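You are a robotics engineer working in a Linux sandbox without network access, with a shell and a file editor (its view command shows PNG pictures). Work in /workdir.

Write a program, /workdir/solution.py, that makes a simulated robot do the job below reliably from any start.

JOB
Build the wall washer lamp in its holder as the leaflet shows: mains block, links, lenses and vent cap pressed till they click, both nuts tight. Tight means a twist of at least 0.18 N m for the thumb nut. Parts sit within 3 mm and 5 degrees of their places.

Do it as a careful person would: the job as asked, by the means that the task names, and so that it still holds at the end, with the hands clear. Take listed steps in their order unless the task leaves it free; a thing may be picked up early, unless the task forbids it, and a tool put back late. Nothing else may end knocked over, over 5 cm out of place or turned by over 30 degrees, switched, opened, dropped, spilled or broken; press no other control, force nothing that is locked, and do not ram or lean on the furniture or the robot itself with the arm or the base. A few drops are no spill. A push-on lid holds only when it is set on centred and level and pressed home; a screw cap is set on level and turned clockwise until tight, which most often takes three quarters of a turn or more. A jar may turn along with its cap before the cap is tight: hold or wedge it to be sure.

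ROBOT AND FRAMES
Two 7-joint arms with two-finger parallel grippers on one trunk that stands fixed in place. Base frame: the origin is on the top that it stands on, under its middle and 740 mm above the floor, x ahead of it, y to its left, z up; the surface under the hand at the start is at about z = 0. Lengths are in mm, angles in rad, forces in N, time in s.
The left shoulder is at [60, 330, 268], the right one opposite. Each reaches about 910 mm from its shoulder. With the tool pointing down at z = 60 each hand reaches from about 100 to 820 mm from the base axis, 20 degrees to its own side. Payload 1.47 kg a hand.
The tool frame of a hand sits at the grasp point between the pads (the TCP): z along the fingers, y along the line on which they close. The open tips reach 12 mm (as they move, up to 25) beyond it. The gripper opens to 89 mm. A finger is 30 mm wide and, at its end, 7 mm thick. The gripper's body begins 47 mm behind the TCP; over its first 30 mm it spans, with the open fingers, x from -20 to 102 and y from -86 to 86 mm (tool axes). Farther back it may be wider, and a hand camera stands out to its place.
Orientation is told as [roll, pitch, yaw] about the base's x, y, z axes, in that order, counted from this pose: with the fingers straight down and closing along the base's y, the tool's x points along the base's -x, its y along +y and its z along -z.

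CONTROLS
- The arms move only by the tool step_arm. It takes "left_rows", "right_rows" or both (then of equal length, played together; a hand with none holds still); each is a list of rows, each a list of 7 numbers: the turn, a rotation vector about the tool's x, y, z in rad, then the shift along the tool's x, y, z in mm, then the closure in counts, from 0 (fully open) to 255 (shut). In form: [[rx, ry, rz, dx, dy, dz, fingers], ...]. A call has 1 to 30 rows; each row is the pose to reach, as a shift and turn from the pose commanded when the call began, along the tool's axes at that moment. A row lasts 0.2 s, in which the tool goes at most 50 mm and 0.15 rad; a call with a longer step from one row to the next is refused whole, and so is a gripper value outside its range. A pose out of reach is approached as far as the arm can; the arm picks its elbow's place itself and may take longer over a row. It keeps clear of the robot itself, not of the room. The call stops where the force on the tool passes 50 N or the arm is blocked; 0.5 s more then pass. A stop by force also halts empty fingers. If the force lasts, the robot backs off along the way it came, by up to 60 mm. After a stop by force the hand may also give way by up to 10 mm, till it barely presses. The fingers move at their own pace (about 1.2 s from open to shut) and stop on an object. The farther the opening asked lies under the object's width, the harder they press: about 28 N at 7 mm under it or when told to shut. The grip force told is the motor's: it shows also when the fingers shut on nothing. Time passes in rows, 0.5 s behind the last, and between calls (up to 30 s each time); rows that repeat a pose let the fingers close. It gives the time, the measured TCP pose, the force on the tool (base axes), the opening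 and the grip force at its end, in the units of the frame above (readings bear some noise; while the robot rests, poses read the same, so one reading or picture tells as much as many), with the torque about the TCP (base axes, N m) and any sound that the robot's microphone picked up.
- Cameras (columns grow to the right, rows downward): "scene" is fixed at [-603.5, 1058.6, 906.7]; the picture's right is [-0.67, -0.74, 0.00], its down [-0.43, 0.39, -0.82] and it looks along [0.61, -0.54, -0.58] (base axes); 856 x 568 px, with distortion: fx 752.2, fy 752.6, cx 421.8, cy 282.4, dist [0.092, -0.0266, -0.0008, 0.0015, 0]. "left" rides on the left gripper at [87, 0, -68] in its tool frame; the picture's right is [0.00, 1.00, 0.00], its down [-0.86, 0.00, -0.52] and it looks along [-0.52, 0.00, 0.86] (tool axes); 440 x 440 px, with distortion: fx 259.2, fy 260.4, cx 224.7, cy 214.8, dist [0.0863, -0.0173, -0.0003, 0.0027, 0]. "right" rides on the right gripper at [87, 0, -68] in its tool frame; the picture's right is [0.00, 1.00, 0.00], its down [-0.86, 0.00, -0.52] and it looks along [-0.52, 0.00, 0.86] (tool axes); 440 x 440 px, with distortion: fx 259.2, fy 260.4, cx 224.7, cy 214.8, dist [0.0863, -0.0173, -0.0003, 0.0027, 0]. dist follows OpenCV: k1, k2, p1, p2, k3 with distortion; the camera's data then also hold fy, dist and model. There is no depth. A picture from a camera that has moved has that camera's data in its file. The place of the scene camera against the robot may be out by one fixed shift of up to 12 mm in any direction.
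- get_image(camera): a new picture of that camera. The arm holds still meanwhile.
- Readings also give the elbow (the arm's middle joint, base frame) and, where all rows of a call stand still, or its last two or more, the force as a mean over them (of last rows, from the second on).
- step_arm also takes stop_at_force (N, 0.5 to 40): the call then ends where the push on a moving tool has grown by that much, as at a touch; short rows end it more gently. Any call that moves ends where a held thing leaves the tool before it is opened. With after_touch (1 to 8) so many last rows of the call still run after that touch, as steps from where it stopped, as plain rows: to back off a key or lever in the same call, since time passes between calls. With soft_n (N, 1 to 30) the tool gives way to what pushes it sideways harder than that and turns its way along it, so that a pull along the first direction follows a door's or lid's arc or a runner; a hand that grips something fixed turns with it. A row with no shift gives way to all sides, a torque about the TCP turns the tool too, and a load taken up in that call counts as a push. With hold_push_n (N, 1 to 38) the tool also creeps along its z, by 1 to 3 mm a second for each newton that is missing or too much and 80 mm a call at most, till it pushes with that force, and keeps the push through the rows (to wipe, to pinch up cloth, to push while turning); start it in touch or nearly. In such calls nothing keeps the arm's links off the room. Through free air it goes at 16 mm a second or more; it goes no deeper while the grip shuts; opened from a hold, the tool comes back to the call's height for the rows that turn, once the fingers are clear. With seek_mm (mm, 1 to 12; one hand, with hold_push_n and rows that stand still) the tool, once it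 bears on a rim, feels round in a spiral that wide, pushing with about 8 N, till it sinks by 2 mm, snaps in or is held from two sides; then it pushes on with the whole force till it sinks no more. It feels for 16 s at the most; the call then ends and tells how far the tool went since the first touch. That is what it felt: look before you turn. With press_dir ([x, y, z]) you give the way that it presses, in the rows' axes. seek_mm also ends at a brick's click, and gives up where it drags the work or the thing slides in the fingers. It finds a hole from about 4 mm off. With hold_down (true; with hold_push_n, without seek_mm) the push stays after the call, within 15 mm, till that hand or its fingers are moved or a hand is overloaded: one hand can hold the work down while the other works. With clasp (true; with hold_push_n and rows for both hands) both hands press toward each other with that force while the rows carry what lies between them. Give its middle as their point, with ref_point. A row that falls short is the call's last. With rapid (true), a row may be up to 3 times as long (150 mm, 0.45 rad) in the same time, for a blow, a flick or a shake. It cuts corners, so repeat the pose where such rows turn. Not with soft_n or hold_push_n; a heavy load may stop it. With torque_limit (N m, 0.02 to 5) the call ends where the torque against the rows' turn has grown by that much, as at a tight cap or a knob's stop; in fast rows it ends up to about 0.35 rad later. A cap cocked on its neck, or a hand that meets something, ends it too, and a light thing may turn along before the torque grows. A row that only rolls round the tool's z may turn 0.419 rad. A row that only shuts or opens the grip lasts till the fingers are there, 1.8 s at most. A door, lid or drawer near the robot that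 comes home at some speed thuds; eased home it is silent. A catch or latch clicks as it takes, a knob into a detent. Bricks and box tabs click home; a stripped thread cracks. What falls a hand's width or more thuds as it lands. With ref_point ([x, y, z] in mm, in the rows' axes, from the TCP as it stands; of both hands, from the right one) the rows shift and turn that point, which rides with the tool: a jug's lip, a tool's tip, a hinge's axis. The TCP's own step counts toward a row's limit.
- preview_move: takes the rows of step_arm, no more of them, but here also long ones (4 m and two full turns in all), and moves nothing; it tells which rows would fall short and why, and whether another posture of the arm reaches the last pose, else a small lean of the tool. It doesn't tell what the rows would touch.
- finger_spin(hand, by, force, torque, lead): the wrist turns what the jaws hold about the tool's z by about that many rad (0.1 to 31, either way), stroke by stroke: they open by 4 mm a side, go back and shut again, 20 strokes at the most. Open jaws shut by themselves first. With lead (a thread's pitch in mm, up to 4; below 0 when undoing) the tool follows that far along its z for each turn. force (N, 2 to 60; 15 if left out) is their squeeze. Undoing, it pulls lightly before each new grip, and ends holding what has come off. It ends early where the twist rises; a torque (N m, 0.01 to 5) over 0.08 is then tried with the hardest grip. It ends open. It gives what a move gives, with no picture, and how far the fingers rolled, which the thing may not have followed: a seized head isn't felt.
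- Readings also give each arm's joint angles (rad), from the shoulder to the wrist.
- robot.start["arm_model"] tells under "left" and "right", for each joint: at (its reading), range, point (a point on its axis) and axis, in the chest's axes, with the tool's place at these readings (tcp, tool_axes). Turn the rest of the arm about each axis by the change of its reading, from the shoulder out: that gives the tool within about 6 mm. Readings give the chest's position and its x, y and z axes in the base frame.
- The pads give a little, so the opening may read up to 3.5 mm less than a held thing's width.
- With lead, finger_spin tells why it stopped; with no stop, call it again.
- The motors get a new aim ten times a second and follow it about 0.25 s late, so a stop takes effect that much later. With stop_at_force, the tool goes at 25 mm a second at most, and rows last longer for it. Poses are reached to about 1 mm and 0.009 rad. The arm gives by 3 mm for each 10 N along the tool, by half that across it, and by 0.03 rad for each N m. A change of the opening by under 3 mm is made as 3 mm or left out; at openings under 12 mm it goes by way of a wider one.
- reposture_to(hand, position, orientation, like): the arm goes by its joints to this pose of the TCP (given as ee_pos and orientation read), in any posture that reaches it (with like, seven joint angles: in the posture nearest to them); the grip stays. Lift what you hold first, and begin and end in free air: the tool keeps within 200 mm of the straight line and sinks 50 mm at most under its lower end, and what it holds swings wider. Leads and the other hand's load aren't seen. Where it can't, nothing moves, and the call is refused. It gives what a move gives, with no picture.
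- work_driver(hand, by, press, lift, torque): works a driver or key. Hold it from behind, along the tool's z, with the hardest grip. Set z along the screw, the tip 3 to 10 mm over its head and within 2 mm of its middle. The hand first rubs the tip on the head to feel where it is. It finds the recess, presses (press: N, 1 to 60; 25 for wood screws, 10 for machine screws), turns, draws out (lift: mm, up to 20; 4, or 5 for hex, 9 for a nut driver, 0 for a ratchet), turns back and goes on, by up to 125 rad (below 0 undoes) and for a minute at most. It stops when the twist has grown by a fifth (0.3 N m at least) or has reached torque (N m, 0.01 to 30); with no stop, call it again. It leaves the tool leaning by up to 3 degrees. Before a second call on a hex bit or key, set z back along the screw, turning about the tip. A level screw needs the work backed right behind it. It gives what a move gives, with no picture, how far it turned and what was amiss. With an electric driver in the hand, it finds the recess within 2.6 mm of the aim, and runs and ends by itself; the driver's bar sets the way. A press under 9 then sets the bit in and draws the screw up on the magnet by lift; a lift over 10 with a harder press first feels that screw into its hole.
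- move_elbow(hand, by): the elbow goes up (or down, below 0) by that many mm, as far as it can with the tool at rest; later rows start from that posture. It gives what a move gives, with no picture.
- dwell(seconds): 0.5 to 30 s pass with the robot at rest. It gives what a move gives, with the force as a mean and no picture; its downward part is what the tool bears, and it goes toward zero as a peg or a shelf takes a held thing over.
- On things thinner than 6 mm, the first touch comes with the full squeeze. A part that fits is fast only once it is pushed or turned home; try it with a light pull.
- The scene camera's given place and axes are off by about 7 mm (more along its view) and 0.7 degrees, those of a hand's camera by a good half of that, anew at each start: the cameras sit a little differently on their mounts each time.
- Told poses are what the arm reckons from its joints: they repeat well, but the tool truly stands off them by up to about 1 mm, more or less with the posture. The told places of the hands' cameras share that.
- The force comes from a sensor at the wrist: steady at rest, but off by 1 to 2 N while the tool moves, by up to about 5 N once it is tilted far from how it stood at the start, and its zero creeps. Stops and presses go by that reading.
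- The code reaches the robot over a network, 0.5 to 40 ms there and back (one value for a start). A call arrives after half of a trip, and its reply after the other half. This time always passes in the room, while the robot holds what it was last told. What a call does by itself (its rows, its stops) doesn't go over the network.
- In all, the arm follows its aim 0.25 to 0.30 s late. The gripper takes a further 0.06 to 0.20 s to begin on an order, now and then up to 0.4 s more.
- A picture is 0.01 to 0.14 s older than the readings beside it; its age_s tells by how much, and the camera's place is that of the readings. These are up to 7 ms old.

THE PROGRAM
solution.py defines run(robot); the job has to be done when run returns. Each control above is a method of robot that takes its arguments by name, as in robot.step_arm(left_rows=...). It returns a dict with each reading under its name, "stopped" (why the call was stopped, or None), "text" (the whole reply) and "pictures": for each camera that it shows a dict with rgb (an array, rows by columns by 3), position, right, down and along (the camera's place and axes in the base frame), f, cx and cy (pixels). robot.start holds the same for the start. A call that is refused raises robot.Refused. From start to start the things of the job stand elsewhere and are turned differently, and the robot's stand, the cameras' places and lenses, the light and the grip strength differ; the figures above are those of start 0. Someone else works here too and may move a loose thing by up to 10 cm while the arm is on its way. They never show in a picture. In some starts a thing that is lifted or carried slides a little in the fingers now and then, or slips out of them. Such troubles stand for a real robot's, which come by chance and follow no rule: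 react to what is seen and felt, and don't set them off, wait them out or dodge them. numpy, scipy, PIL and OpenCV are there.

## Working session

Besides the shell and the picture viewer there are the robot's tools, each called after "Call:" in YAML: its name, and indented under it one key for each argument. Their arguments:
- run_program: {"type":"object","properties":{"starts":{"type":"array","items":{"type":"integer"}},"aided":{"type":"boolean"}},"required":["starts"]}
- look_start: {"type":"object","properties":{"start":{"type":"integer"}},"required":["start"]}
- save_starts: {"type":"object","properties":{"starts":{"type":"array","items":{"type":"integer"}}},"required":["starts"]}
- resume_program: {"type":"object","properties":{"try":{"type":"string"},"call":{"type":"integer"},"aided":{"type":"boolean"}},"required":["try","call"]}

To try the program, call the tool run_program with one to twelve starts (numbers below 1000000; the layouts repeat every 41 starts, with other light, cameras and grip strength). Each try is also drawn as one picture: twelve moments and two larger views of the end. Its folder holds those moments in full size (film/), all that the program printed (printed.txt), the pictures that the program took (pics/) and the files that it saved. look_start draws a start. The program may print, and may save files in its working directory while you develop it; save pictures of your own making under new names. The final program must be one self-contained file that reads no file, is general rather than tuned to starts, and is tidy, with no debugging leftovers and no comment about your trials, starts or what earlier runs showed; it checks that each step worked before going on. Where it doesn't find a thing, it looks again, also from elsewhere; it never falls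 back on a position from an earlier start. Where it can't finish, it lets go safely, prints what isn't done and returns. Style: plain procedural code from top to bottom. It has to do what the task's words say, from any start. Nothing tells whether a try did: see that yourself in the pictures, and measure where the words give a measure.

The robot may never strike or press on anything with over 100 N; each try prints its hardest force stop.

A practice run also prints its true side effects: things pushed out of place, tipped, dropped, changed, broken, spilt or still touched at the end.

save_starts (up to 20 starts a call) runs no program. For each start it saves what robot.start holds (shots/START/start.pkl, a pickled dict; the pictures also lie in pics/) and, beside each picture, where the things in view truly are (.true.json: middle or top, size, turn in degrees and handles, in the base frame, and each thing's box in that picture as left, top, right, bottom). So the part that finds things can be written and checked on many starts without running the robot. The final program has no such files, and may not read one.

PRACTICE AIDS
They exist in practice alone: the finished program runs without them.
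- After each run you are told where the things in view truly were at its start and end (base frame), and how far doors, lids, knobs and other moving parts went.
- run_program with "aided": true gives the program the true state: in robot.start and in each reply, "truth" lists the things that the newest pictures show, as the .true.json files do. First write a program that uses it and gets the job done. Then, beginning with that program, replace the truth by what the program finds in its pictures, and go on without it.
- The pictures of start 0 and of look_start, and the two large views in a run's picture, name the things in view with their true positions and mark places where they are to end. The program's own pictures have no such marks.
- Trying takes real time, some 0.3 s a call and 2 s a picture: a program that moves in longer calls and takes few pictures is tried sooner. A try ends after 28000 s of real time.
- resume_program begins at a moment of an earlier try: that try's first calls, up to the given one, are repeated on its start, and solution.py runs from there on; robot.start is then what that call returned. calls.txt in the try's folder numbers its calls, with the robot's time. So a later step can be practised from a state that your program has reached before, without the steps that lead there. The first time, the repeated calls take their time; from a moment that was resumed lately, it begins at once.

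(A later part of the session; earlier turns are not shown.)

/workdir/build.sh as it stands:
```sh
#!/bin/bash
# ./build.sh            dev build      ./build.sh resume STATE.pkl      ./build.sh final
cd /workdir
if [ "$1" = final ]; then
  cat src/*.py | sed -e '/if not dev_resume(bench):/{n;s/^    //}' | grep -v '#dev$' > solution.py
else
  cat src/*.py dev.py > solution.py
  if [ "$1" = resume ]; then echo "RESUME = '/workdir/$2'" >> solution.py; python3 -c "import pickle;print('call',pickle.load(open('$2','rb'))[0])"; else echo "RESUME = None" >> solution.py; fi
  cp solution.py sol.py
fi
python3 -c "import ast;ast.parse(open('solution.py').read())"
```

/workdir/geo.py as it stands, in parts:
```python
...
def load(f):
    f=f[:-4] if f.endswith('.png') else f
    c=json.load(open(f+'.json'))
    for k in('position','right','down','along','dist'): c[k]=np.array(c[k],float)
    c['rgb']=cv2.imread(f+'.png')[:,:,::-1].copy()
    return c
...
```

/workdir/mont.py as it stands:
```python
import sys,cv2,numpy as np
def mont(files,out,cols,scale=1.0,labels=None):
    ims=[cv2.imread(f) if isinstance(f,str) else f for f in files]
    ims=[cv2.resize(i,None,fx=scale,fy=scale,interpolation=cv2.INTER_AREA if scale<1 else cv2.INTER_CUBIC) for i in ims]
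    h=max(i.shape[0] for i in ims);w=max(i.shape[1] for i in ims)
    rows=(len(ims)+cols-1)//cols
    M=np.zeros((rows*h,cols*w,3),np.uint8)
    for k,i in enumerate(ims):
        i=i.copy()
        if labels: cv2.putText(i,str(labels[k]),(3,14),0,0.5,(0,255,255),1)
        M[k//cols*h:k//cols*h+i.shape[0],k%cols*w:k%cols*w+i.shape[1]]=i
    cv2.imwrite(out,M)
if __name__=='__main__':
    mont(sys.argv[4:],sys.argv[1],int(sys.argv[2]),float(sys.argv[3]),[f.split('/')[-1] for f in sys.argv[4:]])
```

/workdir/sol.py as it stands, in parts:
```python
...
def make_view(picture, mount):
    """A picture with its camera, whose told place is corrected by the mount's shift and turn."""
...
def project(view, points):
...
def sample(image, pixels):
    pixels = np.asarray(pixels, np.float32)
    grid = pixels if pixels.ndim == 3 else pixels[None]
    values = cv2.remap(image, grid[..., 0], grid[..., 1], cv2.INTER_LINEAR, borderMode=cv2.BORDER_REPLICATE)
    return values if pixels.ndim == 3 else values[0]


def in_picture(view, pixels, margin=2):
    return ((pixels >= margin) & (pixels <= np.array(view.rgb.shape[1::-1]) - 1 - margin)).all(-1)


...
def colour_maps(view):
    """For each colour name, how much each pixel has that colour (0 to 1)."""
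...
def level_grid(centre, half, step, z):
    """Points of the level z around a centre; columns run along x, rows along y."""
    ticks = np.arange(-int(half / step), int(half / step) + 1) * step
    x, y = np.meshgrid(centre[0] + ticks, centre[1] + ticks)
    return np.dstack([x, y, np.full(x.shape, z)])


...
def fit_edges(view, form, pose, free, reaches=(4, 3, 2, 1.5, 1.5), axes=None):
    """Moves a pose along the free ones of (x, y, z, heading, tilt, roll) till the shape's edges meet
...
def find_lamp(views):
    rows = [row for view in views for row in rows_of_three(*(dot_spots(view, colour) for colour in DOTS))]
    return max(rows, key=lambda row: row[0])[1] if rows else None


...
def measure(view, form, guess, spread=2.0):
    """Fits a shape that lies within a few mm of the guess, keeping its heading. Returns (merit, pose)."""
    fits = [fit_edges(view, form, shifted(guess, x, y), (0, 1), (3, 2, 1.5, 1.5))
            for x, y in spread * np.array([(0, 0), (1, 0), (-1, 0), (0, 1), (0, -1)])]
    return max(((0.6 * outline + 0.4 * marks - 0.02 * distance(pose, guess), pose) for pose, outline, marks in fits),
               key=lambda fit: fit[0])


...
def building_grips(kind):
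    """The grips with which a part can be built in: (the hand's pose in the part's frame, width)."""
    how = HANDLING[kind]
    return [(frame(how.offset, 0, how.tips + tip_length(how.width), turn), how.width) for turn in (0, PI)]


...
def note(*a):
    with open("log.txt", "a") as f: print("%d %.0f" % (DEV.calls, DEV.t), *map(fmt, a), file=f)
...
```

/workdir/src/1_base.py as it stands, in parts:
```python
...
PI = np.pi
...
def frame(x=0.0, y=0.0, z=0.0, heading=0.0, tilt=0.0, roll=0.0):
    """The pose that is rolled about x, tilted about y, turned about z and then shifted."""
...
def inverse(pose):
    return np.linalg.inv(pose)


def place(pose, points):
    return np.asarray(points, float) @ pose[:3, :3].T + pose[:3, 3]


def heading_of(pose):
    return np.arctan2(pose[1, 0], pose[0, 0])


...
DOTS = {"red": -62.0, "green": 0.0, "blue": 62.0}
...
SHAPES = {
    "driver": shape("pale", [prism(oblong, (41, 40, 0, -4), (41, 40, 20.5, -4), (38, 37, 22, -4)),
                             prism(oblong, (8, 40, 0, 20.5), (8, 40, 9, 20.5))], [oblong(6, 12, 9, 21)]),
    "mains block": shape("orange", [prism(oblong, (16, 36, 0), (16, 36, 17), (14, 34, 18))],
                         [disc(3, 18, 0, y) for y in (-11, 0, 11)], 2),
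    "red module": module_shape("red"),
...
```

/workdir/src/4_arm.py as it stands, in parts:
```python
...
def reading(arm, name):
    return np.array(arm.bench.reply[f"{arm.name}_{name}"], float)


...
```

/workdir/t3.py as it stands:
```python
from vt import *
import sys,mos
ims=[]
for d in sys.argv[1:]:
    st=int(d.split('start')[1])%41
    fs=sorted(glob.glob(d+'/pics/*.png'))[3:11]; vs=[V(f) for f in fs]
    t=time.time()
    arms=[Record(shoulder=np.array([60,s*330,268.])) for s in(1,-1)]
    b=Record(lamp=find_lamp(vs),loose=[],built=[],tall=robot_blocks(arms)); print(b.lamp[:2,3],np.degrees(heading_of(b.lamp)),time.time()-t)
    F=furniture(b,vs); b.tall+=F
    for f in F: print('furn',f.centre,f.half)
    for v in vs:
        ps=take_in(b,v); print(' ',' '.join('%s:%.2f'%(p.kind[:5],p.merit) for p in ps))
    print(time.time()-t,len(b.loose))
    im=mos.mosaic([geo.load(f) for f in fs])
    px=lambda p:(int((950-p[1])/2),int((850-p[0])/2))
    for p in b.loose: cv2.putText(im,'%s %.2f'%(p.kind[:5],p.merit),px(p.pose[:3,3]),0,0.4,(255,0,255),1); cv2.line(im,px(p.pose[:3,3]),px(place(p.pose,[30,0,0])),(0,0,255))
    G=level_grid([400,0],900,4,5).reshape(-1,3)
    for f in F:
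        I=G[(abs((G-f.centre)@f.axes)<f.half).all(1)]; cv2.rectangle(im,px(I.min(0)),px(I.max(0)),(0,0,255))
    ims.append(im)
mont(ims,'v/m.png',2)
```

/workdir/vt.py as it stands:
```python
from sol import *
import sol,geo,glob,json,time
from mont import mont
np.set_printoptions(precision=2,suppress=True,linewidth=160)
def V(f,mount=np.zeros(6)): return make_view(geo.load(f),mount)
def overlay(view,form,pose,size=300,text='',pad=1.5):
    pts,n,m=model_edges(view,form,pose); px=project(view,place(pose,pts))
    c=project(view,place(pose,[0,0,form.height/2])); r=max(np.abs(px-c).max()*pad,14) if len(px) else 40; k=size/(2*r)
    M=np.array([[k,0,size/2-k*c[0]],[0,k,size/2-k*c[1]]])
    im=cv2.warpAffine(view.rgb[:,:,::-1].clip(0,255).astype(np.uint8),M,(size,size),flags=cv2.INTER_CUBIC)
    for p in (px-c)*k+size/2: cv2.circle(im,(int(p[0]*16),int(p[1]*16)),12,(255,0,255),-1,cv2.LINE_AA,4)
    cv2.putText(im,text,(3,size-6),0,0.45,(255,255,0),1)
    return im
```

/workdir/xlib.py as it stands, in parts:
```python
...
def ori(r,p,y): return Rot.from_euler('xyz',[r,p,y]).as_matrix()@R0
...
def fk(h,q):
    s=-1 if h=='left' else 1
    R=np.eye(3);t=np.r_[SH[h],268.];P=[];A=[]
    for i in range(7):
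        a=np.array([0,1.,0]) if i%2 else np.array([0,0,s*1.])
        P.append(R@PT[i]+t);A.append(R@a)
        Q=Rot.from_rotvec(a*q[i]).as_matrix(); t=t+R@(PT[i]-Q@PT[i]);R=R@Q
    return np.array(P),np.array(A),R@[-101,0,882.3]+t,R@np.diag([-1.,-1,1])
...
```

View /workdir/v/m.png

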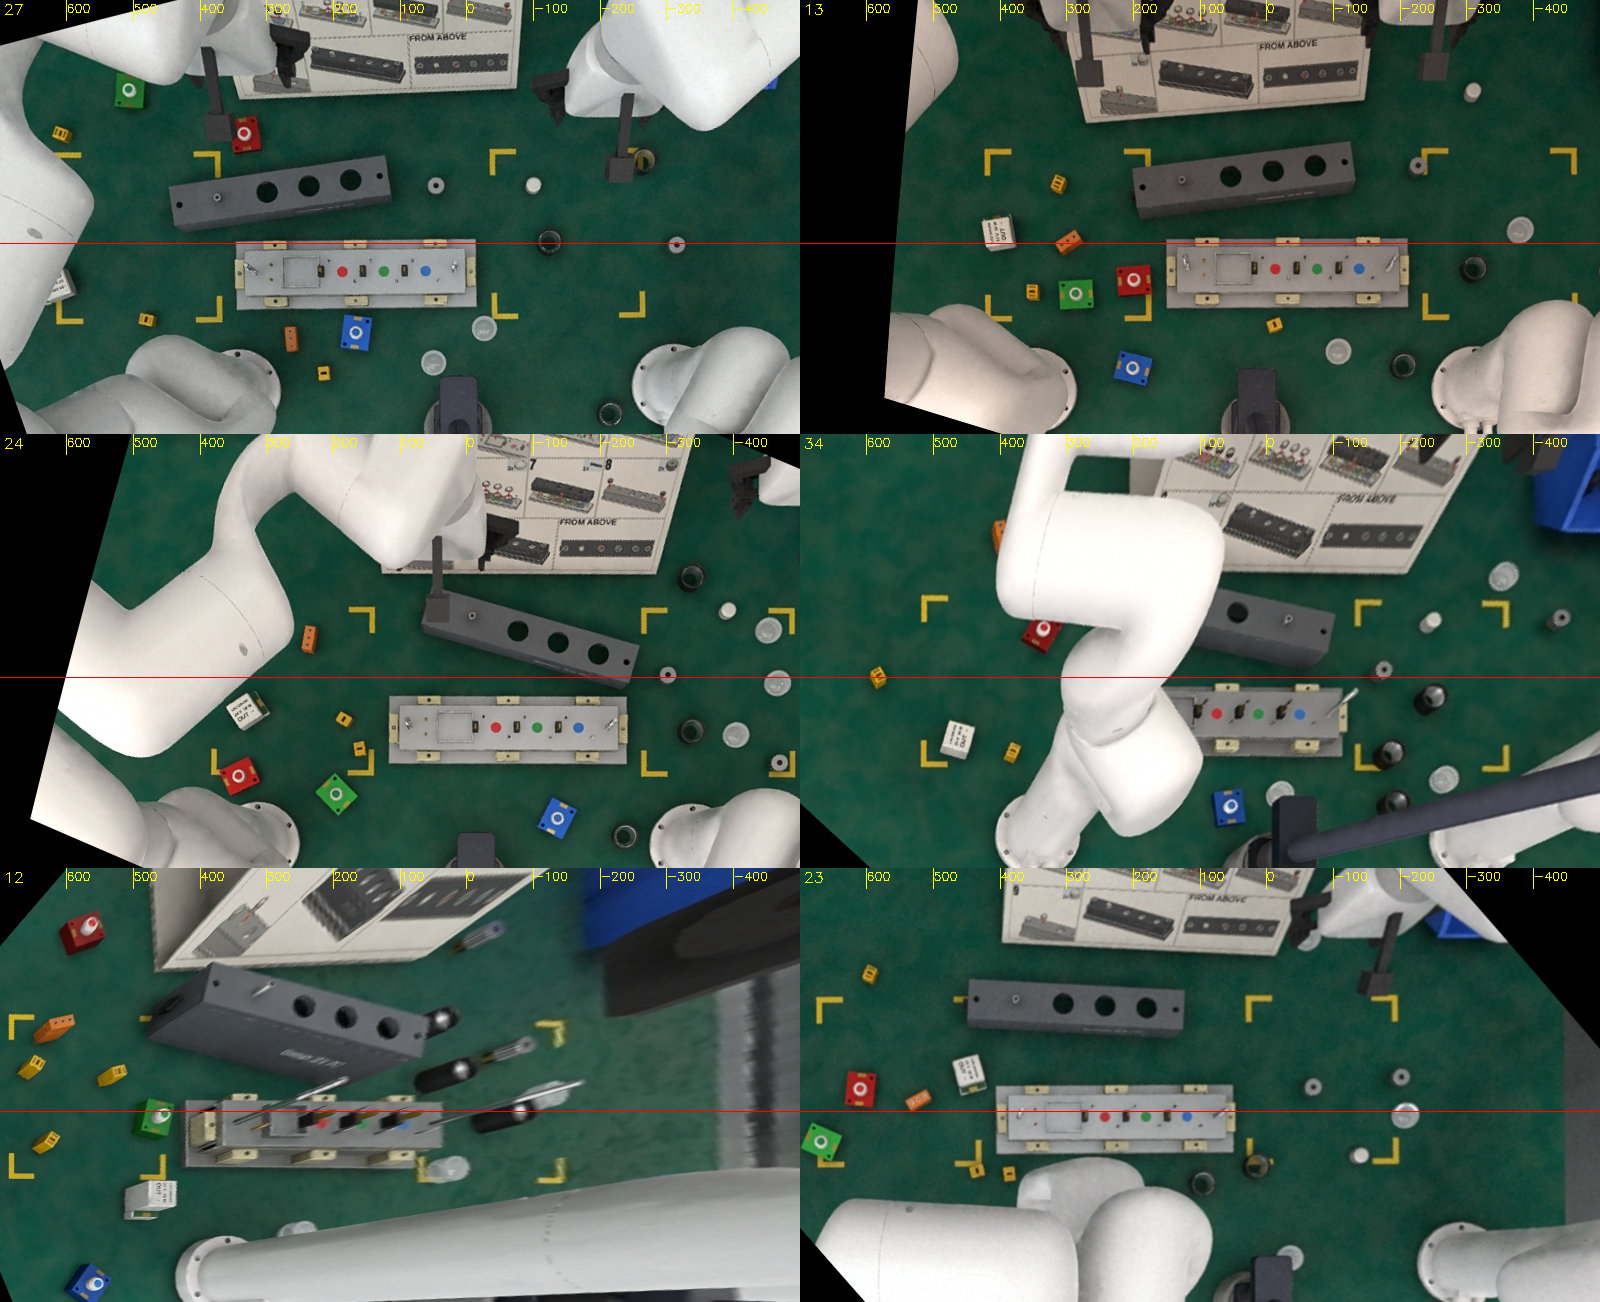

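```bash
cd /workdir && cat > t6.py <<'EOF'
from vt import *
import pickle
L={}
for n in range(40):
    S=pickle.load(open('shots/%d/start.pkl'%n,'rb'))
    vs=[make_view(p,np.zeros(6)) for p in S['pictures'].values()]
    l=find_lamp(vs[::-1])
    if l is None:
        v=make_view(S['pictures']['scene'],np.zeros(6)); G=level_grid([250,50],450,1.5,24); C=colour_maps(v); px=project(v,G); ok=in_picture(v,px)
        pl=sample(C['pale'],px)*ok; best=(0,)
        M={c:cv2.blur((sample(np.maximum(C[c],C['mat']*(c=='green')),px)*ok).astype(np.float32),(7,7))*cv2.blur(pl.astype(np.float32),(25,25))**2 for c in DOTS}
        s=np.roll(M['red'],-41,0)+M['green']+np.roll(M['blue'],41,0); i,j=np.unravel_index(s.argmax(),s.shape); l=frame(*G[i,j,:2],0,-PI/2); tag='?%.1f'%s.max()
    else: tag=''
    L[n]=l; print(n,place(l,[-43,0,0])[:2].round(),round(np.degrees(heading_of(l))),tag,end='; ')
pickle.dump(L,open('lamps.pkl','wb'))
EOF
python3 t6.py
```

```text
0 [285. 201.] -90 ; 1 [280.   0.] -89 ; 2 [ -60. -164.] -90 ?0.5; 3 [283.  -4.] -90 ; 4 [280. 106.] -90 ; 5 [288. 302.] -90 ; 6 [281.  99.] -90 ; 7 [ -66. -140.] -90 ?0.5; 8 [286. 104.] -90 ; 9 [289. 103.] -89 ; 10 [228. 258.] -90 ; 11 [ 289. -226.] -91 ; 12 [258. 224.] -90 ?0.9; 13 [245. -31.] -90 ; 14 [297. -15.] -89 ; 15 [439.  75.] -90 ?0.4; 16 [296.  11.] -90 ; 17 [293. 301.] -91 ; 18 [283. 119.] -90 ; 19 [ -60. -222.] -90 ?0.5; 20 [ 265. -225.] -90 ?1.3; 21 [305.  94.] -90 ; 22 [ 307. -106.] -89 ; 23 [277. 228.] -90 ; 24 [209. -61.] -90 ; 25 [ 294. -216.] -90 ?1.1; 26 [282. 199.] -90 ; 27 [241. 166.] -89 ; 28 [295. 111.] -89 ; 29 [ 303. -210.] -91 ; 30 [280.   0.] -91 ; 31 [289. 305.] -89 ; 32 [280. 101.] -89 ; 33 [282.   2.] -90 ; 34 [226.  62.] -91 ; 35 [238.  40.] -90 ; 36 [285.  -2.] -90 ; 37 [286. 197.] -90 ; 38 [275.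  95.] -89 ; 39 [284.  48.] -90 ; 
```

```bash
cd /workdir && cat > t7.py <<'EOF'
from xlib import *
from scipy.optimize import least_squares
np.set_printoptions(precision=2,suppress=True,linewidth=200)
for r in (200,175,150,125):
  q=np.array([0,-.3,0,3.0,0,.4,1.57])
  for q3 in (0.0,0.2,0.4,0.6,0.8,1.0,1.3):
    p=np.array([60+r,-330,54.]);R=ori(0,0,np.pi/2)
    def res(q):
        P,A,t,Q=fk('right',q); return np.r_[(p-t)/300,Rot.from_matrix(R@Q.T).as_rotvec(),q[2]-q3]
    s=least_squares(res,q);q=s.x;P=fk('right',q)[0]
    print(r,q,round(s.cost,5),P[3]-[60,-330,0])
EOF
python3 t7.py
```

```text
200 [ 0.   -0.68  0.    3.18 -0.    0.64  1.57] 0.0 [-142.71   -0.    529.23]
200 [-0.11 -0.68  0.2   3.18  0.21  0.65  1.45] 0.0 [-142.75   26.77  527.83]
200 [-0.23 -0.7   0.4   3.17  0.41  0.68  1.32] 0.0 [-142.95   54.89  523.26]
200 [-0.36 -0.74  0.6   3.15  0.61  0.73  1.2 ] 0.0 [-143.53   85.94  514.21]
200 [-0.5  -0.8   0.8   3.13  0.79  0.81  1.08] 0.0 [-144.66  122.12  497.7 ]
200 [-0.65 -0.93  1.    3.11  0.98  0.94  0.95] 0.0 [-146.15  166.79  466.57]
200 [-0.89 -1.38  1.3   3.07  1.29  1.4   0.75] 0.0 [-139.57  253.59  337.41]
175 [ 0.   -0.89 -0.    3.26  0.    0.77  1.57] 0.0 [-194.9     0.    492.99]
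175 [-0.09 -0.9   0.2   3.26  0.22  0.78  1.45] 0.0 [-194.84   27.36  491.37]
175 [-0.18 -0.91  0.4   3.25  0.44  0.81  1.33] 0.0 [-194.74   56.39  485.95]
175 [-0.29 -0.94  0.6   3.24  0.64  0.87  1.21] 0.0 [-194.77   88.71  474.88]
175 [-0.41 -1.01  0.8   3.22  0.84  0.96  1.09] 0.0 [-194.88  125.97  454.44]
175 [-0.55 -1.14  1.    3.19  1.02  1.11  0.98] 0.0 [-194.04  169.65  416.91]
175 [-0.76 -1.55  1.3   3.15  1.3   1.55  0.8 ] 0.0 [-177.57  238.14  287.11]
150 [ 0.   -1.22  0.    3.35  0.    1.01  1.57] 0.0 [-256.89   -0.    418.37]
150 [-0.05 -1.22  0.2   3.35  0.22  1.02  1.47] 0.0 [-256.61   23.65  416.98]
150 [-0.11 -1.23  0.4   3.34  0.44  1.04  1.37] 0.0 [-255.79   49.2   412.07]
150 [-0.19 -1.25  0.6   3.33  0.65  1.1   1.27] 0.0 [-254.35   78.24  401.39]
150 [-0.28 -1.3   0.8   3.31  0.84  1.19  1.16] 0.0 [-251.78  111.65  380.89]
150 [-0.39 -1.41  1.    3.29  1.03  1.33  1.05] 0.0 [-246.33  148.83  344.01]
150 [-0.56 -1.73  1.3   3.25  1.28  1.7   0.9 ] 0.0 [-220.25  197.73  236.41]
125 [-0.   -2.81  0.    3.62  0.    2.34  1.57] 0.0 [-144.46    0.      7.74]
125 [ 0.13 -2.81  0.2   3.62  0.09  2.34  1.58] 0.0 [-144.77   -8.99    8.07]
125 [ 0.26 -2.79  0.4   3.62  0.18  2.33  1.59] 0.0 [-145.77  -18.36    9.12]
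125 [ 0.39 -2.77  0.6   3.62  0.29  2.33  1.59] 0.0 [-147.64  -28.48   11.1 ]
125 [ 0.5  -2.73  0.8   3.62  0.41  2.32  1.6 ] 0.0 [-150.75  -39.81   14.44]
125 [ 0.6  -2.67  1.    3.62  0.55  2.32  1.61] 0.0 [-155.79  -52.75   19.9 ]
125 [ 0.7  -2.54  1.3   3.62  0.82  2.29  1.63] 0.0 [-169.35  -75.51   35.14]
```

Call:
run_program:
  starts: [3]
  aided: true

```text
start 3: the program ran to its end; ended at 7 s after 2 calls; force stops 0; side effects: none; picture: runs/012_start3/film.png
truly, at the start (base frame, mm): led driver middle [407.0, 311.0, 11.0], turned -146.0 degrees; led module middle [348.0, 237.0, 7.0], turned -173.0 degrees; reflector middle [357.0, -439.0, 10.0], turned -105.0 degrees; led module middle [417.0, 535.0, 7.0], turned -40.0 degrees; reflector middle [261.0, -241.0, 10.0], turned -129.0 degrees; led module middle [205.0, 341.0, 7.0], turned -128.0 degrees; reflector middle [115.0, -102.0, 10.0], turned 149.0 degrees; lamp cover middle [427.0, -19.0, 26.0], turned -89.0 degrees; mains block middle [162.0, 167.0, 9.0], turned -76.0 degrees; collimator lens middle [485.0, -317.0, 8.0], turned -3.0 degrees; bridge link middle [294.0, 394.0, 7.0], turned -170.0 degrees; collimator lens middle [404.0, -338.0, 8.0], turned 129.0 degrees; bridge link middle [494.0, 323.0, 7.0], turned -144.0 degrees; collimator lens middle [195.0, -251.0, 8.0], turned 83.0 degrees; thumb nut middle [396.0, -234.0, 9.0], turned 6.0 degrees; vent cap middle [433.0, -417.0, 8.0], turned -172.0 degrees
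truly, at the end (base frame, mm): led driver middle [407.0, 311.0, 11.0], turned -146.0 degrees; led module middle [348.0, 237.0, 7.0], turned -173.0 degrees; reflector middle [357.0, -439.0, 10.0], turned -105.0 degrees; led module middle [417.0, 535.0, 7.0], turned -40.0 degrees; reflector middle [261.0, -241.0, 10.0], turned -129.0 degrees; led module middle [205.0, 341.0, 7.0], turned -128.0 degrees; reflector middle [115.0, -102.0, 10.0], turned 149.0 degrees; lamp cover middle [427.0, -19.0, 26.0], turned -89.0 degrees; mains block middle [162.0, 167.0, 9.0], turned -76.0 degrees; collimator lens middle [485.0, -317.0, 8.0], turned -3.0 degrees; bridge link middle [294.0, 394.0, 7.0], turned -170.0 degrees; collimator lens middle [404.0, -338.0, 8.0], turned 129.0 degrees; bridge link middle [494.0, 323.0, 7.0], turned -144.0 degrees; collimator lens middle [195.0, -251.0, 8.0], turned 83.0 degrees; thumb nut middle [161.0, -408.0, 9.0], turned -69.0 degrees; thumb nut middle [396.0, -234.0, 9.0], turned 6.0 degrees
^^^^^^^^^^^^^^^^^^^^^^^^^^
  File "solution.py", line 626, in travel
    go(arm, goal)
    ~~^^^^^^^^^^^
  File "solution.py", line 630, in go
    for start, end, bulge in find_way(arm, goal):
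                             ~~~~~~~~^^^^^^^^^^^
  File "solution.py", line 606, in find_way
    start, points = hand_pose(arm), carried_points(arm)
                                    ~~~~~~~~~~~~~~^^^^^
  File "solution.py", line 586, in carried_points
    points = hand_points(int(round(opening)))
                             ~~~~~^^^^^^^^^
TypeError: type numpy.ndarray doesn't define __round__ method
```

```bash
cd /workdir && sed -i 's/    return np.array(arm.bench.reply\[f"{arm.name}_{name}"\], float)/    return np.float64(arm.bench.reply[f"{arm.name}_{name}"])/' src/4_arm.py && ./build.sh && python3 -c "
import numpy as np; print(type(np.float64([1,2])), round(np.float64(3.3)))"
```

```text
<class 'numpy.ndarray'> 3
```

Call:
run_program:
  starts: [3]
  aided: true

```text
start 3: the program ran to its end; ended at 539 s after 308 calls; force stops 0; side effects: none; picture: runs/013_start3/film.png
truly, at the start (base frame, mm): led driver middle [407.0, 311.0, 11.0], turned -146.0 degrees; led module middle [348.0, 237.0, 7.0], turned -173.0 degrees; reflector middle [357.0, -439.0, 10.0], turned -105.0 degrees; led module middle [417.0, 535.0, 7.0], turned -40.0 degrees; reflector middle [261.0, -241.0, 10.0], turned -129.0 degrees; led module middle [205.0, 341.0, 7.0], turned -128.0 degrees; reflector middle [115.0, -102.0, 10.0], turned 149.0 degrees; lamp cover middle [427.0, -19.0, 26.0], turned -89.0 degrees; mains block middle [162.0, 167.0, 9.0], turned -76.0 degrees; collimator lens middle [485.0, -317.0, 8.0], turned -3.0 degrees; bridge link middle [294.0, 394.0, 7.0], turned -170.0 degrees; collimator lens middle [404.0, -338.0, 8.0], turned 129.0 degrees; bridge link middle [494.0, 323.0, 7.0], turned -144.0 degrees; collimator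 lens middle [195.0, -251.0, 8.0], turned 83.0 degrees; thumb nut middle [396.0, -234.0, 9.0], turned 6.0 degrees; vent cap middle [433.0, -417.0, 8.0], turned -172.0 degrees
truly, at the end (base frame, mm): led driver middle [285.0, 82.0, 35.0], turned -90.0 degrees; led module middle [286.0, 20.0, 31.0], turned -90.0 degrees; reflector middle [357.0, -439.0, 10.0], turned -105.0 degrees; led module middle [285.0, -42.0, 31.0], turned -90.0 degrees; reflector middle [261.0, -241.0, 10.0], turned -129.0 degrees; led module middle [285.0, -104.0, 31.0], turned -90.0 degrees; reflector middle [115.0, -102.0, 10.0], turned 149.0 degrees; lamp cover middle [377.0, -23.0, 26.0], turned -90.0 degrees; mains block middle [286.0, 125.0, 34.0], turned -90.0 degrees; bridge link middle [199.0, 350.0, 7.0], turned -81.0 degrees; collimator lens middle [485.0, -317.0, 8.0], turned -3.0 degrees; bridge link middle [285.0, -11.0, 40.0], turned 91.0 degrees; collimator lens middle [404.0, -338.0, 8.0], turned 129.0 degrees; bridge link middle [285.0, 51.0, 40.0], turned 90.0 degrees; collimator lens middle [195.0, -251.0, 8.0], turned 83.0 degrees; thumb nut middle [161.0, -408.0, 9.0], turned -69.0 degrees
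Not finished: the link could not be built in.
```

```bash
cd /workdir && cut -c1-230 runs/013_start3/log.txt
```

```text
38 60 calibrated right 18 [-0.94 -0.9  -2.87] [ 0.95 -0.5  -0.24] [284.25 -42.42] -90.38 0.32 0.85
53 91 calibrated left 18 [1.15 0.23 2.39] [ 0.19  0.43 -0.04] [285.09 -42.81] -89.98 0.17 0.39
53 91 loose ((lens (195.20 -249.50) 1.00) (mains block (162.00 168.30) 1.00) (vent cap (-31.10 -329.40) 0.38) (link (224.60 -211.40) 0.33) (vent cap (428.10 313.80) 0.58) (link (495.00 324.20) 1.00) (red module (348.10 238.40) 0.9
53 91 checkpoint 0 real 72
53 91 == plan driver left [407.   312.12] 19
55 119 gauge post 0.82 [-0.65 -0.26  0.  ] 
57 122 looked driver [407.   312.12] (([407.2  311.35] -145.83 0.90)) | T led driver [407.0, 311.0] yaw -146.0 tilt 0 z [0.0, 22.0]
59 124 pregrasp [-0.56 -0.48] 0.72 56 25.74
62 128 gripped 40.20 23.10 [-0.15  0.13 -0.06] 0.66 [-1.76 -0.   -2.75] 3.10 [-0.32  0.04  0.36  2.68 -0.05  0.42  0.68]
66 135 hover 0.53 [-2.79  0.   -2.92] 1.75 [ 0.07 -0.27  0.79  2.7   0.32  0.67  2.15] | T led driver [285.0, 81.0] yaw -90.0 tilt 0 z [56.0, 78.0]
73 145 poke 0 [0.22 0.19 0.61] -0.03 [-0.6 -0.5  0.6] [ 0.09 -0.05  0.  ] 
73 145 seated [0.22 0.19 0.61]
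76 148 check [-1.37 -0.52  0.  ] 0.70 0.29 | T led driver [284.0, 81.0] yaw -90.0 tilt 0 z [24.0, 46.0]
76 148 checkpoint 1 real 91
76 148 == plan mains block right [172.34 171.8 ] 63
80 159 gauge pins 0.77 [ 0.33 -0.87  0.  ] 
82 160 looked mains block [172.34 171.8 ] (([161.5  166.94] 103.70 0.93)) | T mains block [162.0, 167.0] yaw -76.0 tilt 0 z [0.0, 18.0]
84 162 pregrasp [-0.42 -0.01] 1.00 52 23.15
88 167 gripped 35.90 23.70 [-0.45 -0.11 -0.34] 0.89 [0.34 0.   0.26] 0.90 [ 0.52  0.66  0.89  2.05 -0.74  0.79  0.06]
92 174 hover 0.72 [ 3.3 -0.   2.4] 0.98 [ 1.46  0.33 -0.36  2.08  0.17  0.76 -0.58] | T mains block [284.0, 124.0] yaw -90.0 tilt 0 z [55.0, 73.0]
100 186 poke 0 [0.09 0.28 1.8 ] -0.04 [ 0.1 -0.2  0.2] [0.02 0.02 0.  ] 
101 188 press 14 [284.3 124.9  56.6] [ 0.4 -0.1  0.4] 
102 192 press 24 [284.4 125.2  56.6] [ 0.  -0.4  1.2] 
103 197 press 34 [285.3 125.5  56.2] [ -5.4 -10.4  27.7] 
103 197 NO CLICK
103 197 seated [ 0.79 -0.82  1.4 ]
106 200 check [1.09 0.35 0.  ] 0.86 0.87 | T mains block [286.0, 124.0] yaw -90.0 tilt 0 z [25.0, 43.0]
106 200 checkpoint 2 real 116
106 200 == plan red module right [348.2 237.6] 65
108 203 gauge dot 1.00 [-0.06  0.05  0.  ] 
112 208 looked red module [348.2 237.6] (([347.17 236.99] 6.37 0.87)) | T led module [348.0, 237.0] yaw -173.0 tilt 0 z [0.0, 14.0]
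114 210 pregrasp [-0.14  0.68] 0.98 58 22.48
119 216 gripped 42.10 23.00 [-0.15 -0.    0.66] 0.85 [-1.11  0.   -0.81] 1.55 [ 1.37  0.84 -0.35  1.46  0.33  0.9   0.8 ]
123 223 hover 0.67 [ 0.66 -0.    0.82] 0.42 [ 1.19  0.07 -0.19  2.43  0.02  0.64 -0.58] | T led module [285.0, 19.0] yaw -90.0 tilt 1 z [56.0, 71.0]
131 235 poke 0 [ 0.   -0.18  0.1 ] 0.08 [ 0.2 -0.2  0.5] [ 0.04  0.04 -0.01] 
131 235 seated [ 0.   -0.18  0.1 ]
134 238 check [-0.14 -0.24  0.  ] 0.96 0.84 | T led module [285.0, 20.0] yaw -90.0 tilt 0 z [24.0, 38.0]
134 238 checkpoint 3 real 133
134 238 == plan green module left [416.74 536.78] 61
139 250 gauge dot 0.99 [-0.24  0.12  0.  ] 
141 255 looked green module [416.74 536.78] (([416.76 535.48] 139.53 0.84)) | T led module [417.0, 535.0] yaw -40.0 tilt 0 z [0.0, 14.0]
143 257 pregrasp [0.52 0.34] 0.95 58 22.48
146 262 gripped 42.10 22.70 [-0.46 -0.49  0.67] 0.74 [-0.58  0.   -0.81] 1.33 [-0.08  0.23 -0.42  2.46  0.22  0.47 -1.39]
150 270 hover 0.80 [-0.78  0.   -0.99] 1.31 [ 0.7   0.14  0.33  2.35 -0.07  0.67 -0.49] | T led module [285.0, -43.0] yaw -90.0 tilt 1 z [56.0, 71.0]
157 280 poke 0 [ 0.07 -0.01  0.3 ] -0.01 [-0.2  0.7  0.4] [-0.07 -0.01  0.  ] 
157 280 seated [ 0.07 -0.01  0.3 ]
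160 283 check [0.49 0.13 0.  ] 0.93 0.83 | T led module [285.0, -43.0] yaw -90.0 tilt 0 z [24.0, 38.0]
160 283 checkpoint 4 real 151
160 283 == plan blue module right [205.8  342.26] 36
165 296 gauge dot 0.98 [-0.09  0.88  0.  ] 
169 304 looked blue module [205.8  342.26] (([204.11 340.96] 52.26 0.91)) | T led module [205.0, 341.0] yaw -128.0 tilt 0 z [0.0, 14.0]
171 305 pregrasp [-0.11  0.22] 0.98 58 22.48
174 309 gripped 42.10 22.50 [ 0.02 -0.07 -0.04] 0.81 [-0.25 -0.   -0.91] 0.61 [ 1.    1.14  0.69  1.05 -0.67  1.16  0.73]
179 318 hover 0.66 [ 0.7  -0.    0.08] 0.26 [-1.29  0.49  2.    2.73 -0.68  0.76 -0.27] | T led module [286.0, -104.0] yaw -90.0 tilt 0 z [56.0, 70.0]
185 328 poke 0 [ 0.15 -0.28  0.5 ] -0.04 [ 0.4 -0.8  0.5] [-0.06  0.07  0.01] 
185 328 seated [ 0.15 -0.28  0.5 ]
188 331 check [-0.59 -0.29  0.  ] 0.96 0.86 | T led module [285.0, -104.0] yaw -90.0 tilt 0 z [24.0, 38.0]
188 331 checkpoint 5 real 169
188 331 == plan link left [494.96 324.24] 62
194 344 gauge post 0.78 [-1.14 -0.34  0.  ] 
197 350 looked link [494.96 324.24] (([494.57 323.33] 35.35 0.94)) | T bridge link [494.0, 323.0] yaw -144.0 tilt 0 z [0.0, 14.0]
199 352 pregrasp [-0.02 -0.3 ] 0.99 32 22.69
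202 356 gripped 16.00 26.20 [-0.48 -0.07 -0.33] 0.73 [-1.95 -0.   -1.19] 4.28 [ 0.23  0.27 -0.21  2.37  0.11  0.5   0.55]
206 364 hover 0.84 [-2.23  0.   -0.65] 4.93 [ 0.83 -0.13  0.07  2.61  0.02  0.65 -0.69] | T bridge link [285.0, 51.0] yaw 90.0 tilt 0 z [65.0, 79.0]
214 374 poke 0 [-0.06 -0.02  9.73] -0.01 [ 0.1 -0.6 -0.7] [-0.02  0.05 -0.01] 
221 382 poke 1 [0.54 0.78 6.83] -0.01 [ 0.8 -0.7 -0.6] [-0.08  0.08 -0.01] 
226 388 poke 2 [0.34 0.38 1.63] -0.01 [0.2 0.  0.3] [ 0.03  0.04 -0.02] 
227 390 press 14 [285.5  46.1  64. ] [0.6 0.1 0.6] 
228 394 press 24 [285.3  45.9  62.6] [ 0.5 -0.1  0.5] heard: snap
228 394 seated [0.94 0.58 0.23]
231 396 check [0.73 0.5  0.  ] 0.75 1.00 | T bridge link [285.0, 51.0] yaw 90.0 tilt 0 z [33.0, 47.0]
231 396 checkpoint 6 real 198
231 396 == plan link left [294.49 395.4 ] 47
233 398 gauge post 0.91 [-1.35 -0.04  0.  ] 
235 401 looked link [294.49 395.4 ] (([294.09 395.13] 10.20 0.98)) | T bridge link [294.0, 394.0] yaw -170.0 tilt 0 z [0.0, 14.0]
237 404 pregrasp [ 0.06 -0.4 ] 1.00 32 22.69
240 408 gripped 16.00 22.40 [-0.41 -0.22 -0.26] 0.77 [-1.61  0.   -1.01] 3.84 [-0.03 -0.28 -0.31  3.03 -0.23  0.39  0.05]
243 414 hover 0.81 [-0.88 -0.    0.72] 6.45 [ 0.78  0.03  0.21  2.44 -0.02  0.68 -0.56] | T bridge link [286.0, -10.0] yaw 91.0 tilt 0 z [65.0, 80.0]
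249 423 poke 0 [0.33 0.66 1.3 ] 0.39 [ 0.4 -0.1  0.3] [-0.06  0.08 -0.01] 
250 426 press 14 [285.8 -15.2  63.6] [-0.1 -0.5  1.1] 
251 430 press 24 [285.6 -15.8  62.4] [0.1 0.2 0.4] heard: snap
251 430 seated [0.93 0.56 0.1 ]
254 432 check [0.54 0.3  0.  ] 0.83 0.97 | T bridge link [285.0, -11.0] yaw 91.0 tilt 0 z [33.0, 47.0]
254 432 checkpoint 7 real 223
254 432 == plan link right [ 459.47 -210.5 ] 63
259 444 gauge post 0.67 [-1.81 -0.06  0.  ] 
261 447 looked link [ 459.47 -210.5 ] () | T thumb nut [396.0, -234.0] yaw 6.0 tilt 0 z [0.0, 18.0]
261 447 TROUBLE the link is not where it was
261 447 relay left [ 84.18 443.73] [200. 350.] 29.79 20
264 457 looked link [ 84.18 443.73] (([ 83.8  443.49] 31.82 1.00)) | T bridge link [84.0, 443.0] yaw 32.0 tilt 0 z [0.0, 14.0]
266 460 pregrasp [-0.08  0.23] 0.99 36 24.96
270 466 gripped 19.90 22.70 [-0.47  0.02  0.37] 0.81 [-0.98 -0.   -1.47] 0.56 [-0.75 -0.75 -1.33  3.02 -0.64  1.07  0.86]
276 480 == plan link right [199.48 350.23] 34
280 488 gauge post 0.70 [-1.97  0.68  0.  ] 
282 492 looked link [199.48 350.23] (([197.52 349.88] 97.92 0.93)) | T bridge link [199.0, 350.0] yaw -81.0 tilt 0 z [0.0, 14.0]
283 493 TROUBLE the right hand did not get through (None)
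283 493 == plan link right [197.52 349.88] 37
285 497 gauge post 0.88 [-0.64 -0.07  0.  ] 
287 501 looked link [197.52 349.88] (([197.31 350.01] 98.57 0.95)) | T bridge link [199.0, 350.0] yaw -81.0 tilt 0 z [0.0, 14.0]
288 502 TROUBLE the right hand did not get through (None)
288 502 == plan link right [197.31 350.01] 37
290 506 gauge post 0.75 [ 0.21 -0.22  0.  ] 
292 509 looked link [197.31 350.01] (([197.46 349.86] 98.27 0.96)) | T bridge link [199.0, 350.0] yaw -81.0 tilt 0 z [0.0, 14.0]
293 511 TROUBLE the right hand did not get through (None)
293 511 == plan link right [197.46 349.86] 37
295 515 gauge post 0.78 [ 0.19 -0.26  0.  ] 
297 519 looked link [197.46 349.86] (([197.48 349.76] 97.93 0.92)) | T bridge link [199.0, 350.0] yaw -81.0 tilt 0 z [0.0, 14.0]
298 521 TROUBLE the right hand did not get through (None)
298 521 == plan link right [197.48 349.76] 37
300 524 gauge post 0.63 [0.29 0.05 0.  ] 
302 528 looked link [197.48 349.76] (([197.28 349.7 ] 98.31 0.94)) | T bridge link [199.0, 350.0] yaw -81.0 tilt 0 z [0.0, 14.0]
303 530 TROUBLE the right hand did not get through (None)
303 530 == plan link right [197.28 349.7 ] 37
305 534 gauge post 0.86 [ 0.16 -0.26  0.  ] 
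307 537 looked link [197.28 349.7 ] (([197.47 350.02] 98.16 0.94)) | T bridge link [199.0, 350.0] yaw -81.0 tilt 0 z [0.0, 14.0]
308 539 TROUBLE the right hand did not get through (None)
308 539 end real 276
```

```bash
cd /workdir && cat >> vt.py <<'EOF'
import pickle,re
def state(run,k=0):
    c,s=pickle.load(open('%s/state_%02d.pkl'%(run,k),'rb')); return s
def pic(run,call):
    f=glob.glob('%s/pics/%03d_*.png'%(run,call))[0]; a=state(run,int(sorted(glob.glob(run+'/state_*'))[0][-6:-4]))['arms_'][0 if 'left' in f.split('/')[-1] else 1]
    v=V(f,a['mount']); v.arm=a
    C=np.eye(4); C[:3,:3]=np.array([[0,-1,0],[-0.8551,0,0.5184],[-0.5184,0,-0.8551]]).T; C[:3,3]=[87,0,68]
    v.hand=v.told@inverse(C); return v
EOF
cat > t8.py <<'EOF'
from vt import *
R='runs/013_start3'; out=[]
for c,x in ((55,-93),(194,-93),(233,-31),(259,31),(280,31),(305,31)):
    v=pic(R,c); g=v.arm['lamp']@frame(x,0,24); m,p=measure(v,SHAPES['post'],g); out.append(overlay(v,SHAPES['post'],p,pad=2,text='%d %.2f'%(c,m)))
v=pic(R,80); m,p=measure(v,SHAPES['pins'],v.arm['lamp']@frame(-167,0,24)); out.append(overlay(v,SHAPES['pins'],p))
for c,k,off in ((62,'driver',0),(66,'driver',0),(88,'mains block',0),(92,'mains block',0),(119,'red module',0),(123,'red module',0),(202,'link',0),(206,'link',0),(240,'link',0),(243,'link',0)):
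    v=pic(R,c); best=None
    for g,_ in building_grips(k):
        p,o,m=fit_edges(v,SHAPES[k],v.hand@inverse(g),(0,2,4),axes=v.hand)
        if best is None or o+m>best[0]: best=o+m,v.hand@inverse(g)
    out.append(overlay(v,SHAPES[k],best[1],text='%d'%c,pad=1.3))
mont(out,'v/m.png',6)
EOF
python3 t8.py; sed -n 280,286p runs/013_start3/calls.txt | cut -c1-300
```

```text
280 488.4 s get_image
281 492.0 s step_arm
282 492.0 s get_image
283 493.4 s step_arm
284 497.0 s step_arm
285 497.0 s get_image
286 500.8 s step_armTraceback (most recent call last):
  File "/workdir/t8.py", line 4, in <module>
    v=pic(R,c); g=v.arm['lamp']@frame(x,0,24); m,p=measure(v,SHAPES['post'],g); out.append(overlay(v,SHAPES['post'],p,pad=2,text='%d %.2f'%(c,m)))
  File "/workdir/vt.py", line 18, in pic
    f=glob.glob('%s/pics/%03d_*.png'%(run,call))[0]; a=state(run,int(sorted(glob.glob(run+'/state_*'))[0][-6:-4]))['arms_'][0 if 'left' in f.split('/')[-1] else 1]
      ~~~~~~~~~~~~~~~~~~~~~~~~~~~~~~~~~~~~~~~~~~^^^
IndexError: list index out of range
```

View /workdir/v/m.png

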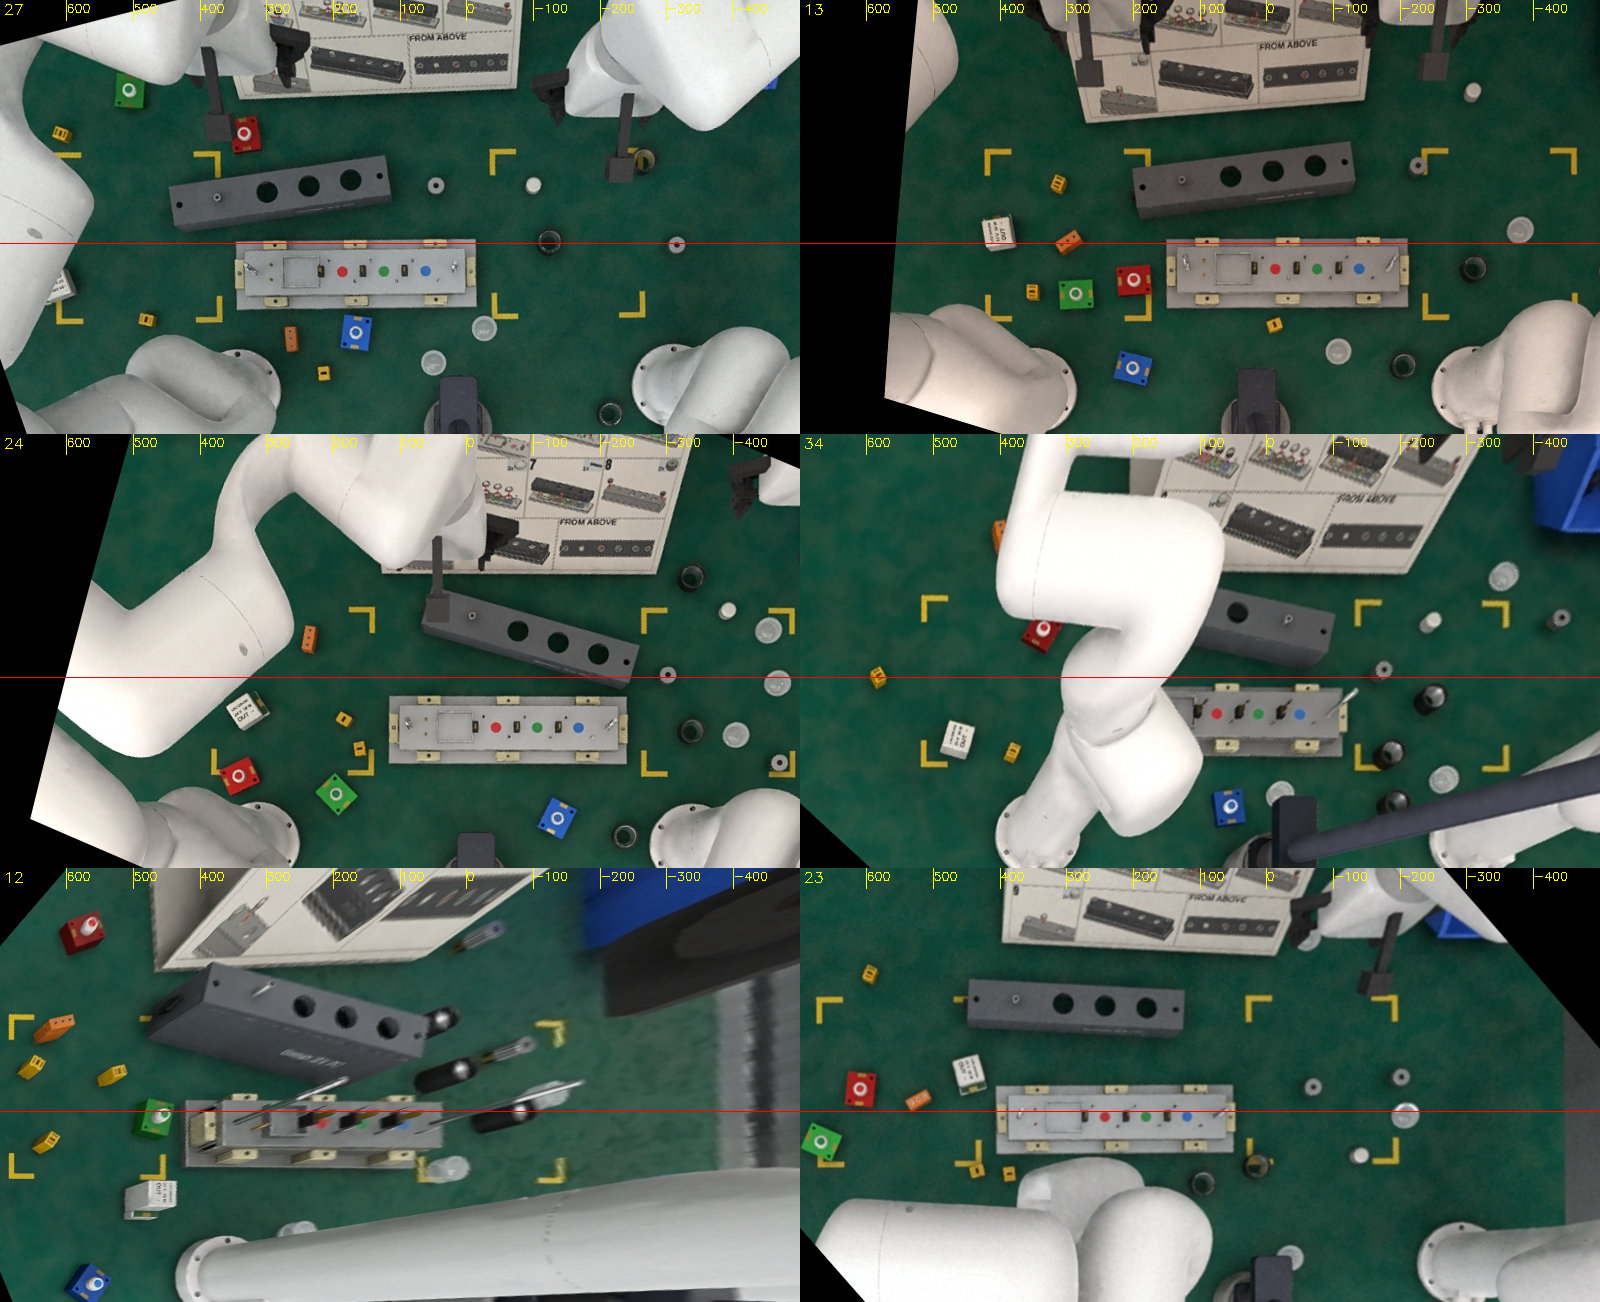

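```bash
cd /workdir && ls runs/013_start3/pics/*.png | sed 's#.*/##' | tr '\n' ' '; ls runs/013_start3; grep -c get_image runs/013_start3/calls.txt; sed -n 50,58p runs/013_start3/calls.txt; df -h . | tail -1
```

```text
000_left.png 000_right.png 000_scene.png 007_left.png 009_left.png 011_left.png 014_left.png 016_left.png 021_right.png 023_right.png 025_right.png 028_right.png 030_right.png 034_right.png 037_right.png 039_right.png 042_right.png 044_right.png 047_right.png 054_left.png 057_left.png 059_left.png 062_left.png 064_left.png 067_left.png 070_left.png 072_left.png 074_left.png 078_left.png 083_left.png 094_left.png 099_right.png 102_right.png 104_right.png 108_right.png 113_right.png 129_right.png 132_right.png 136_right.png 138_right.png 144_right.png 148_right.png 160_right.png 166_left.png 169_left.png 171_left.png 174_left.png 179_left.png 189_left.png 195_right.png 199_right.png 202_right.png 205_right.png 210_right.png 220_right.png 227_left.png 230_left.png 232_left.png 235_left.png 240_left.png 266_left.png 268_left.png 270_left.png 273_left.png 276_left.png 279_left.png 291_left.png 296_right.png 298_right.png 302_left.png 304_left.png 308_left.png 319_right.png 321_right.png 324_right.png 326_right.png 330_right.png 332_right.png 335_right.png 337_right.png 340_right.png 342_right.png 346_right.png 348_right.png calls.txt
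film
film.png
log.txt
pics
printed.txt
solution.py
state_00.pkl
state_01.pkl
state_02.pkl
state_03.pkl
state_04.pkl
state_05.pkl
state_06.pkl
state_07.pkl
truth.txt
81
50 88.9 s step_arm
51 89.0 s get_image
52 90.8 s step_arm
53 90.8 s get_image
54 118.7 s step_arm
55 118.8 s get_image
56 121.6 s step_arm
57 121.6 s get_image
58 123.9 s step_arm
/dev/vda        252G  1.7G   80G   3% /
```

```bash
cd /workdir && python3 - <<'EOF'
s=open('vt.py').read()
s=s.replace("""    f=glob.glob('%s/pics/%03d_*.png'%(run,call))[0]; a=""","""    f=picfiles(run)[call]; a=""")
s=s.replace("def pic(run,call):","""def picfiles(run):
    cs=[int(l.split()[0]) for l in open(run+'/calls.txt') if 'get_image' in l]
    fs=sorted((f for f in glob.glob(run+'/pics/*.png') if not f.split('/')[-1].startswith('000_')),key=lambda f:int(f.split('/')[-1].split('_')[0]))
    return dict(zip(cs[::-1],fs[::-1]))
def pic(run,call):""")
open('vt.py','w').write(s)
EOF
python3 t8.py
```

```text
(no output)
```

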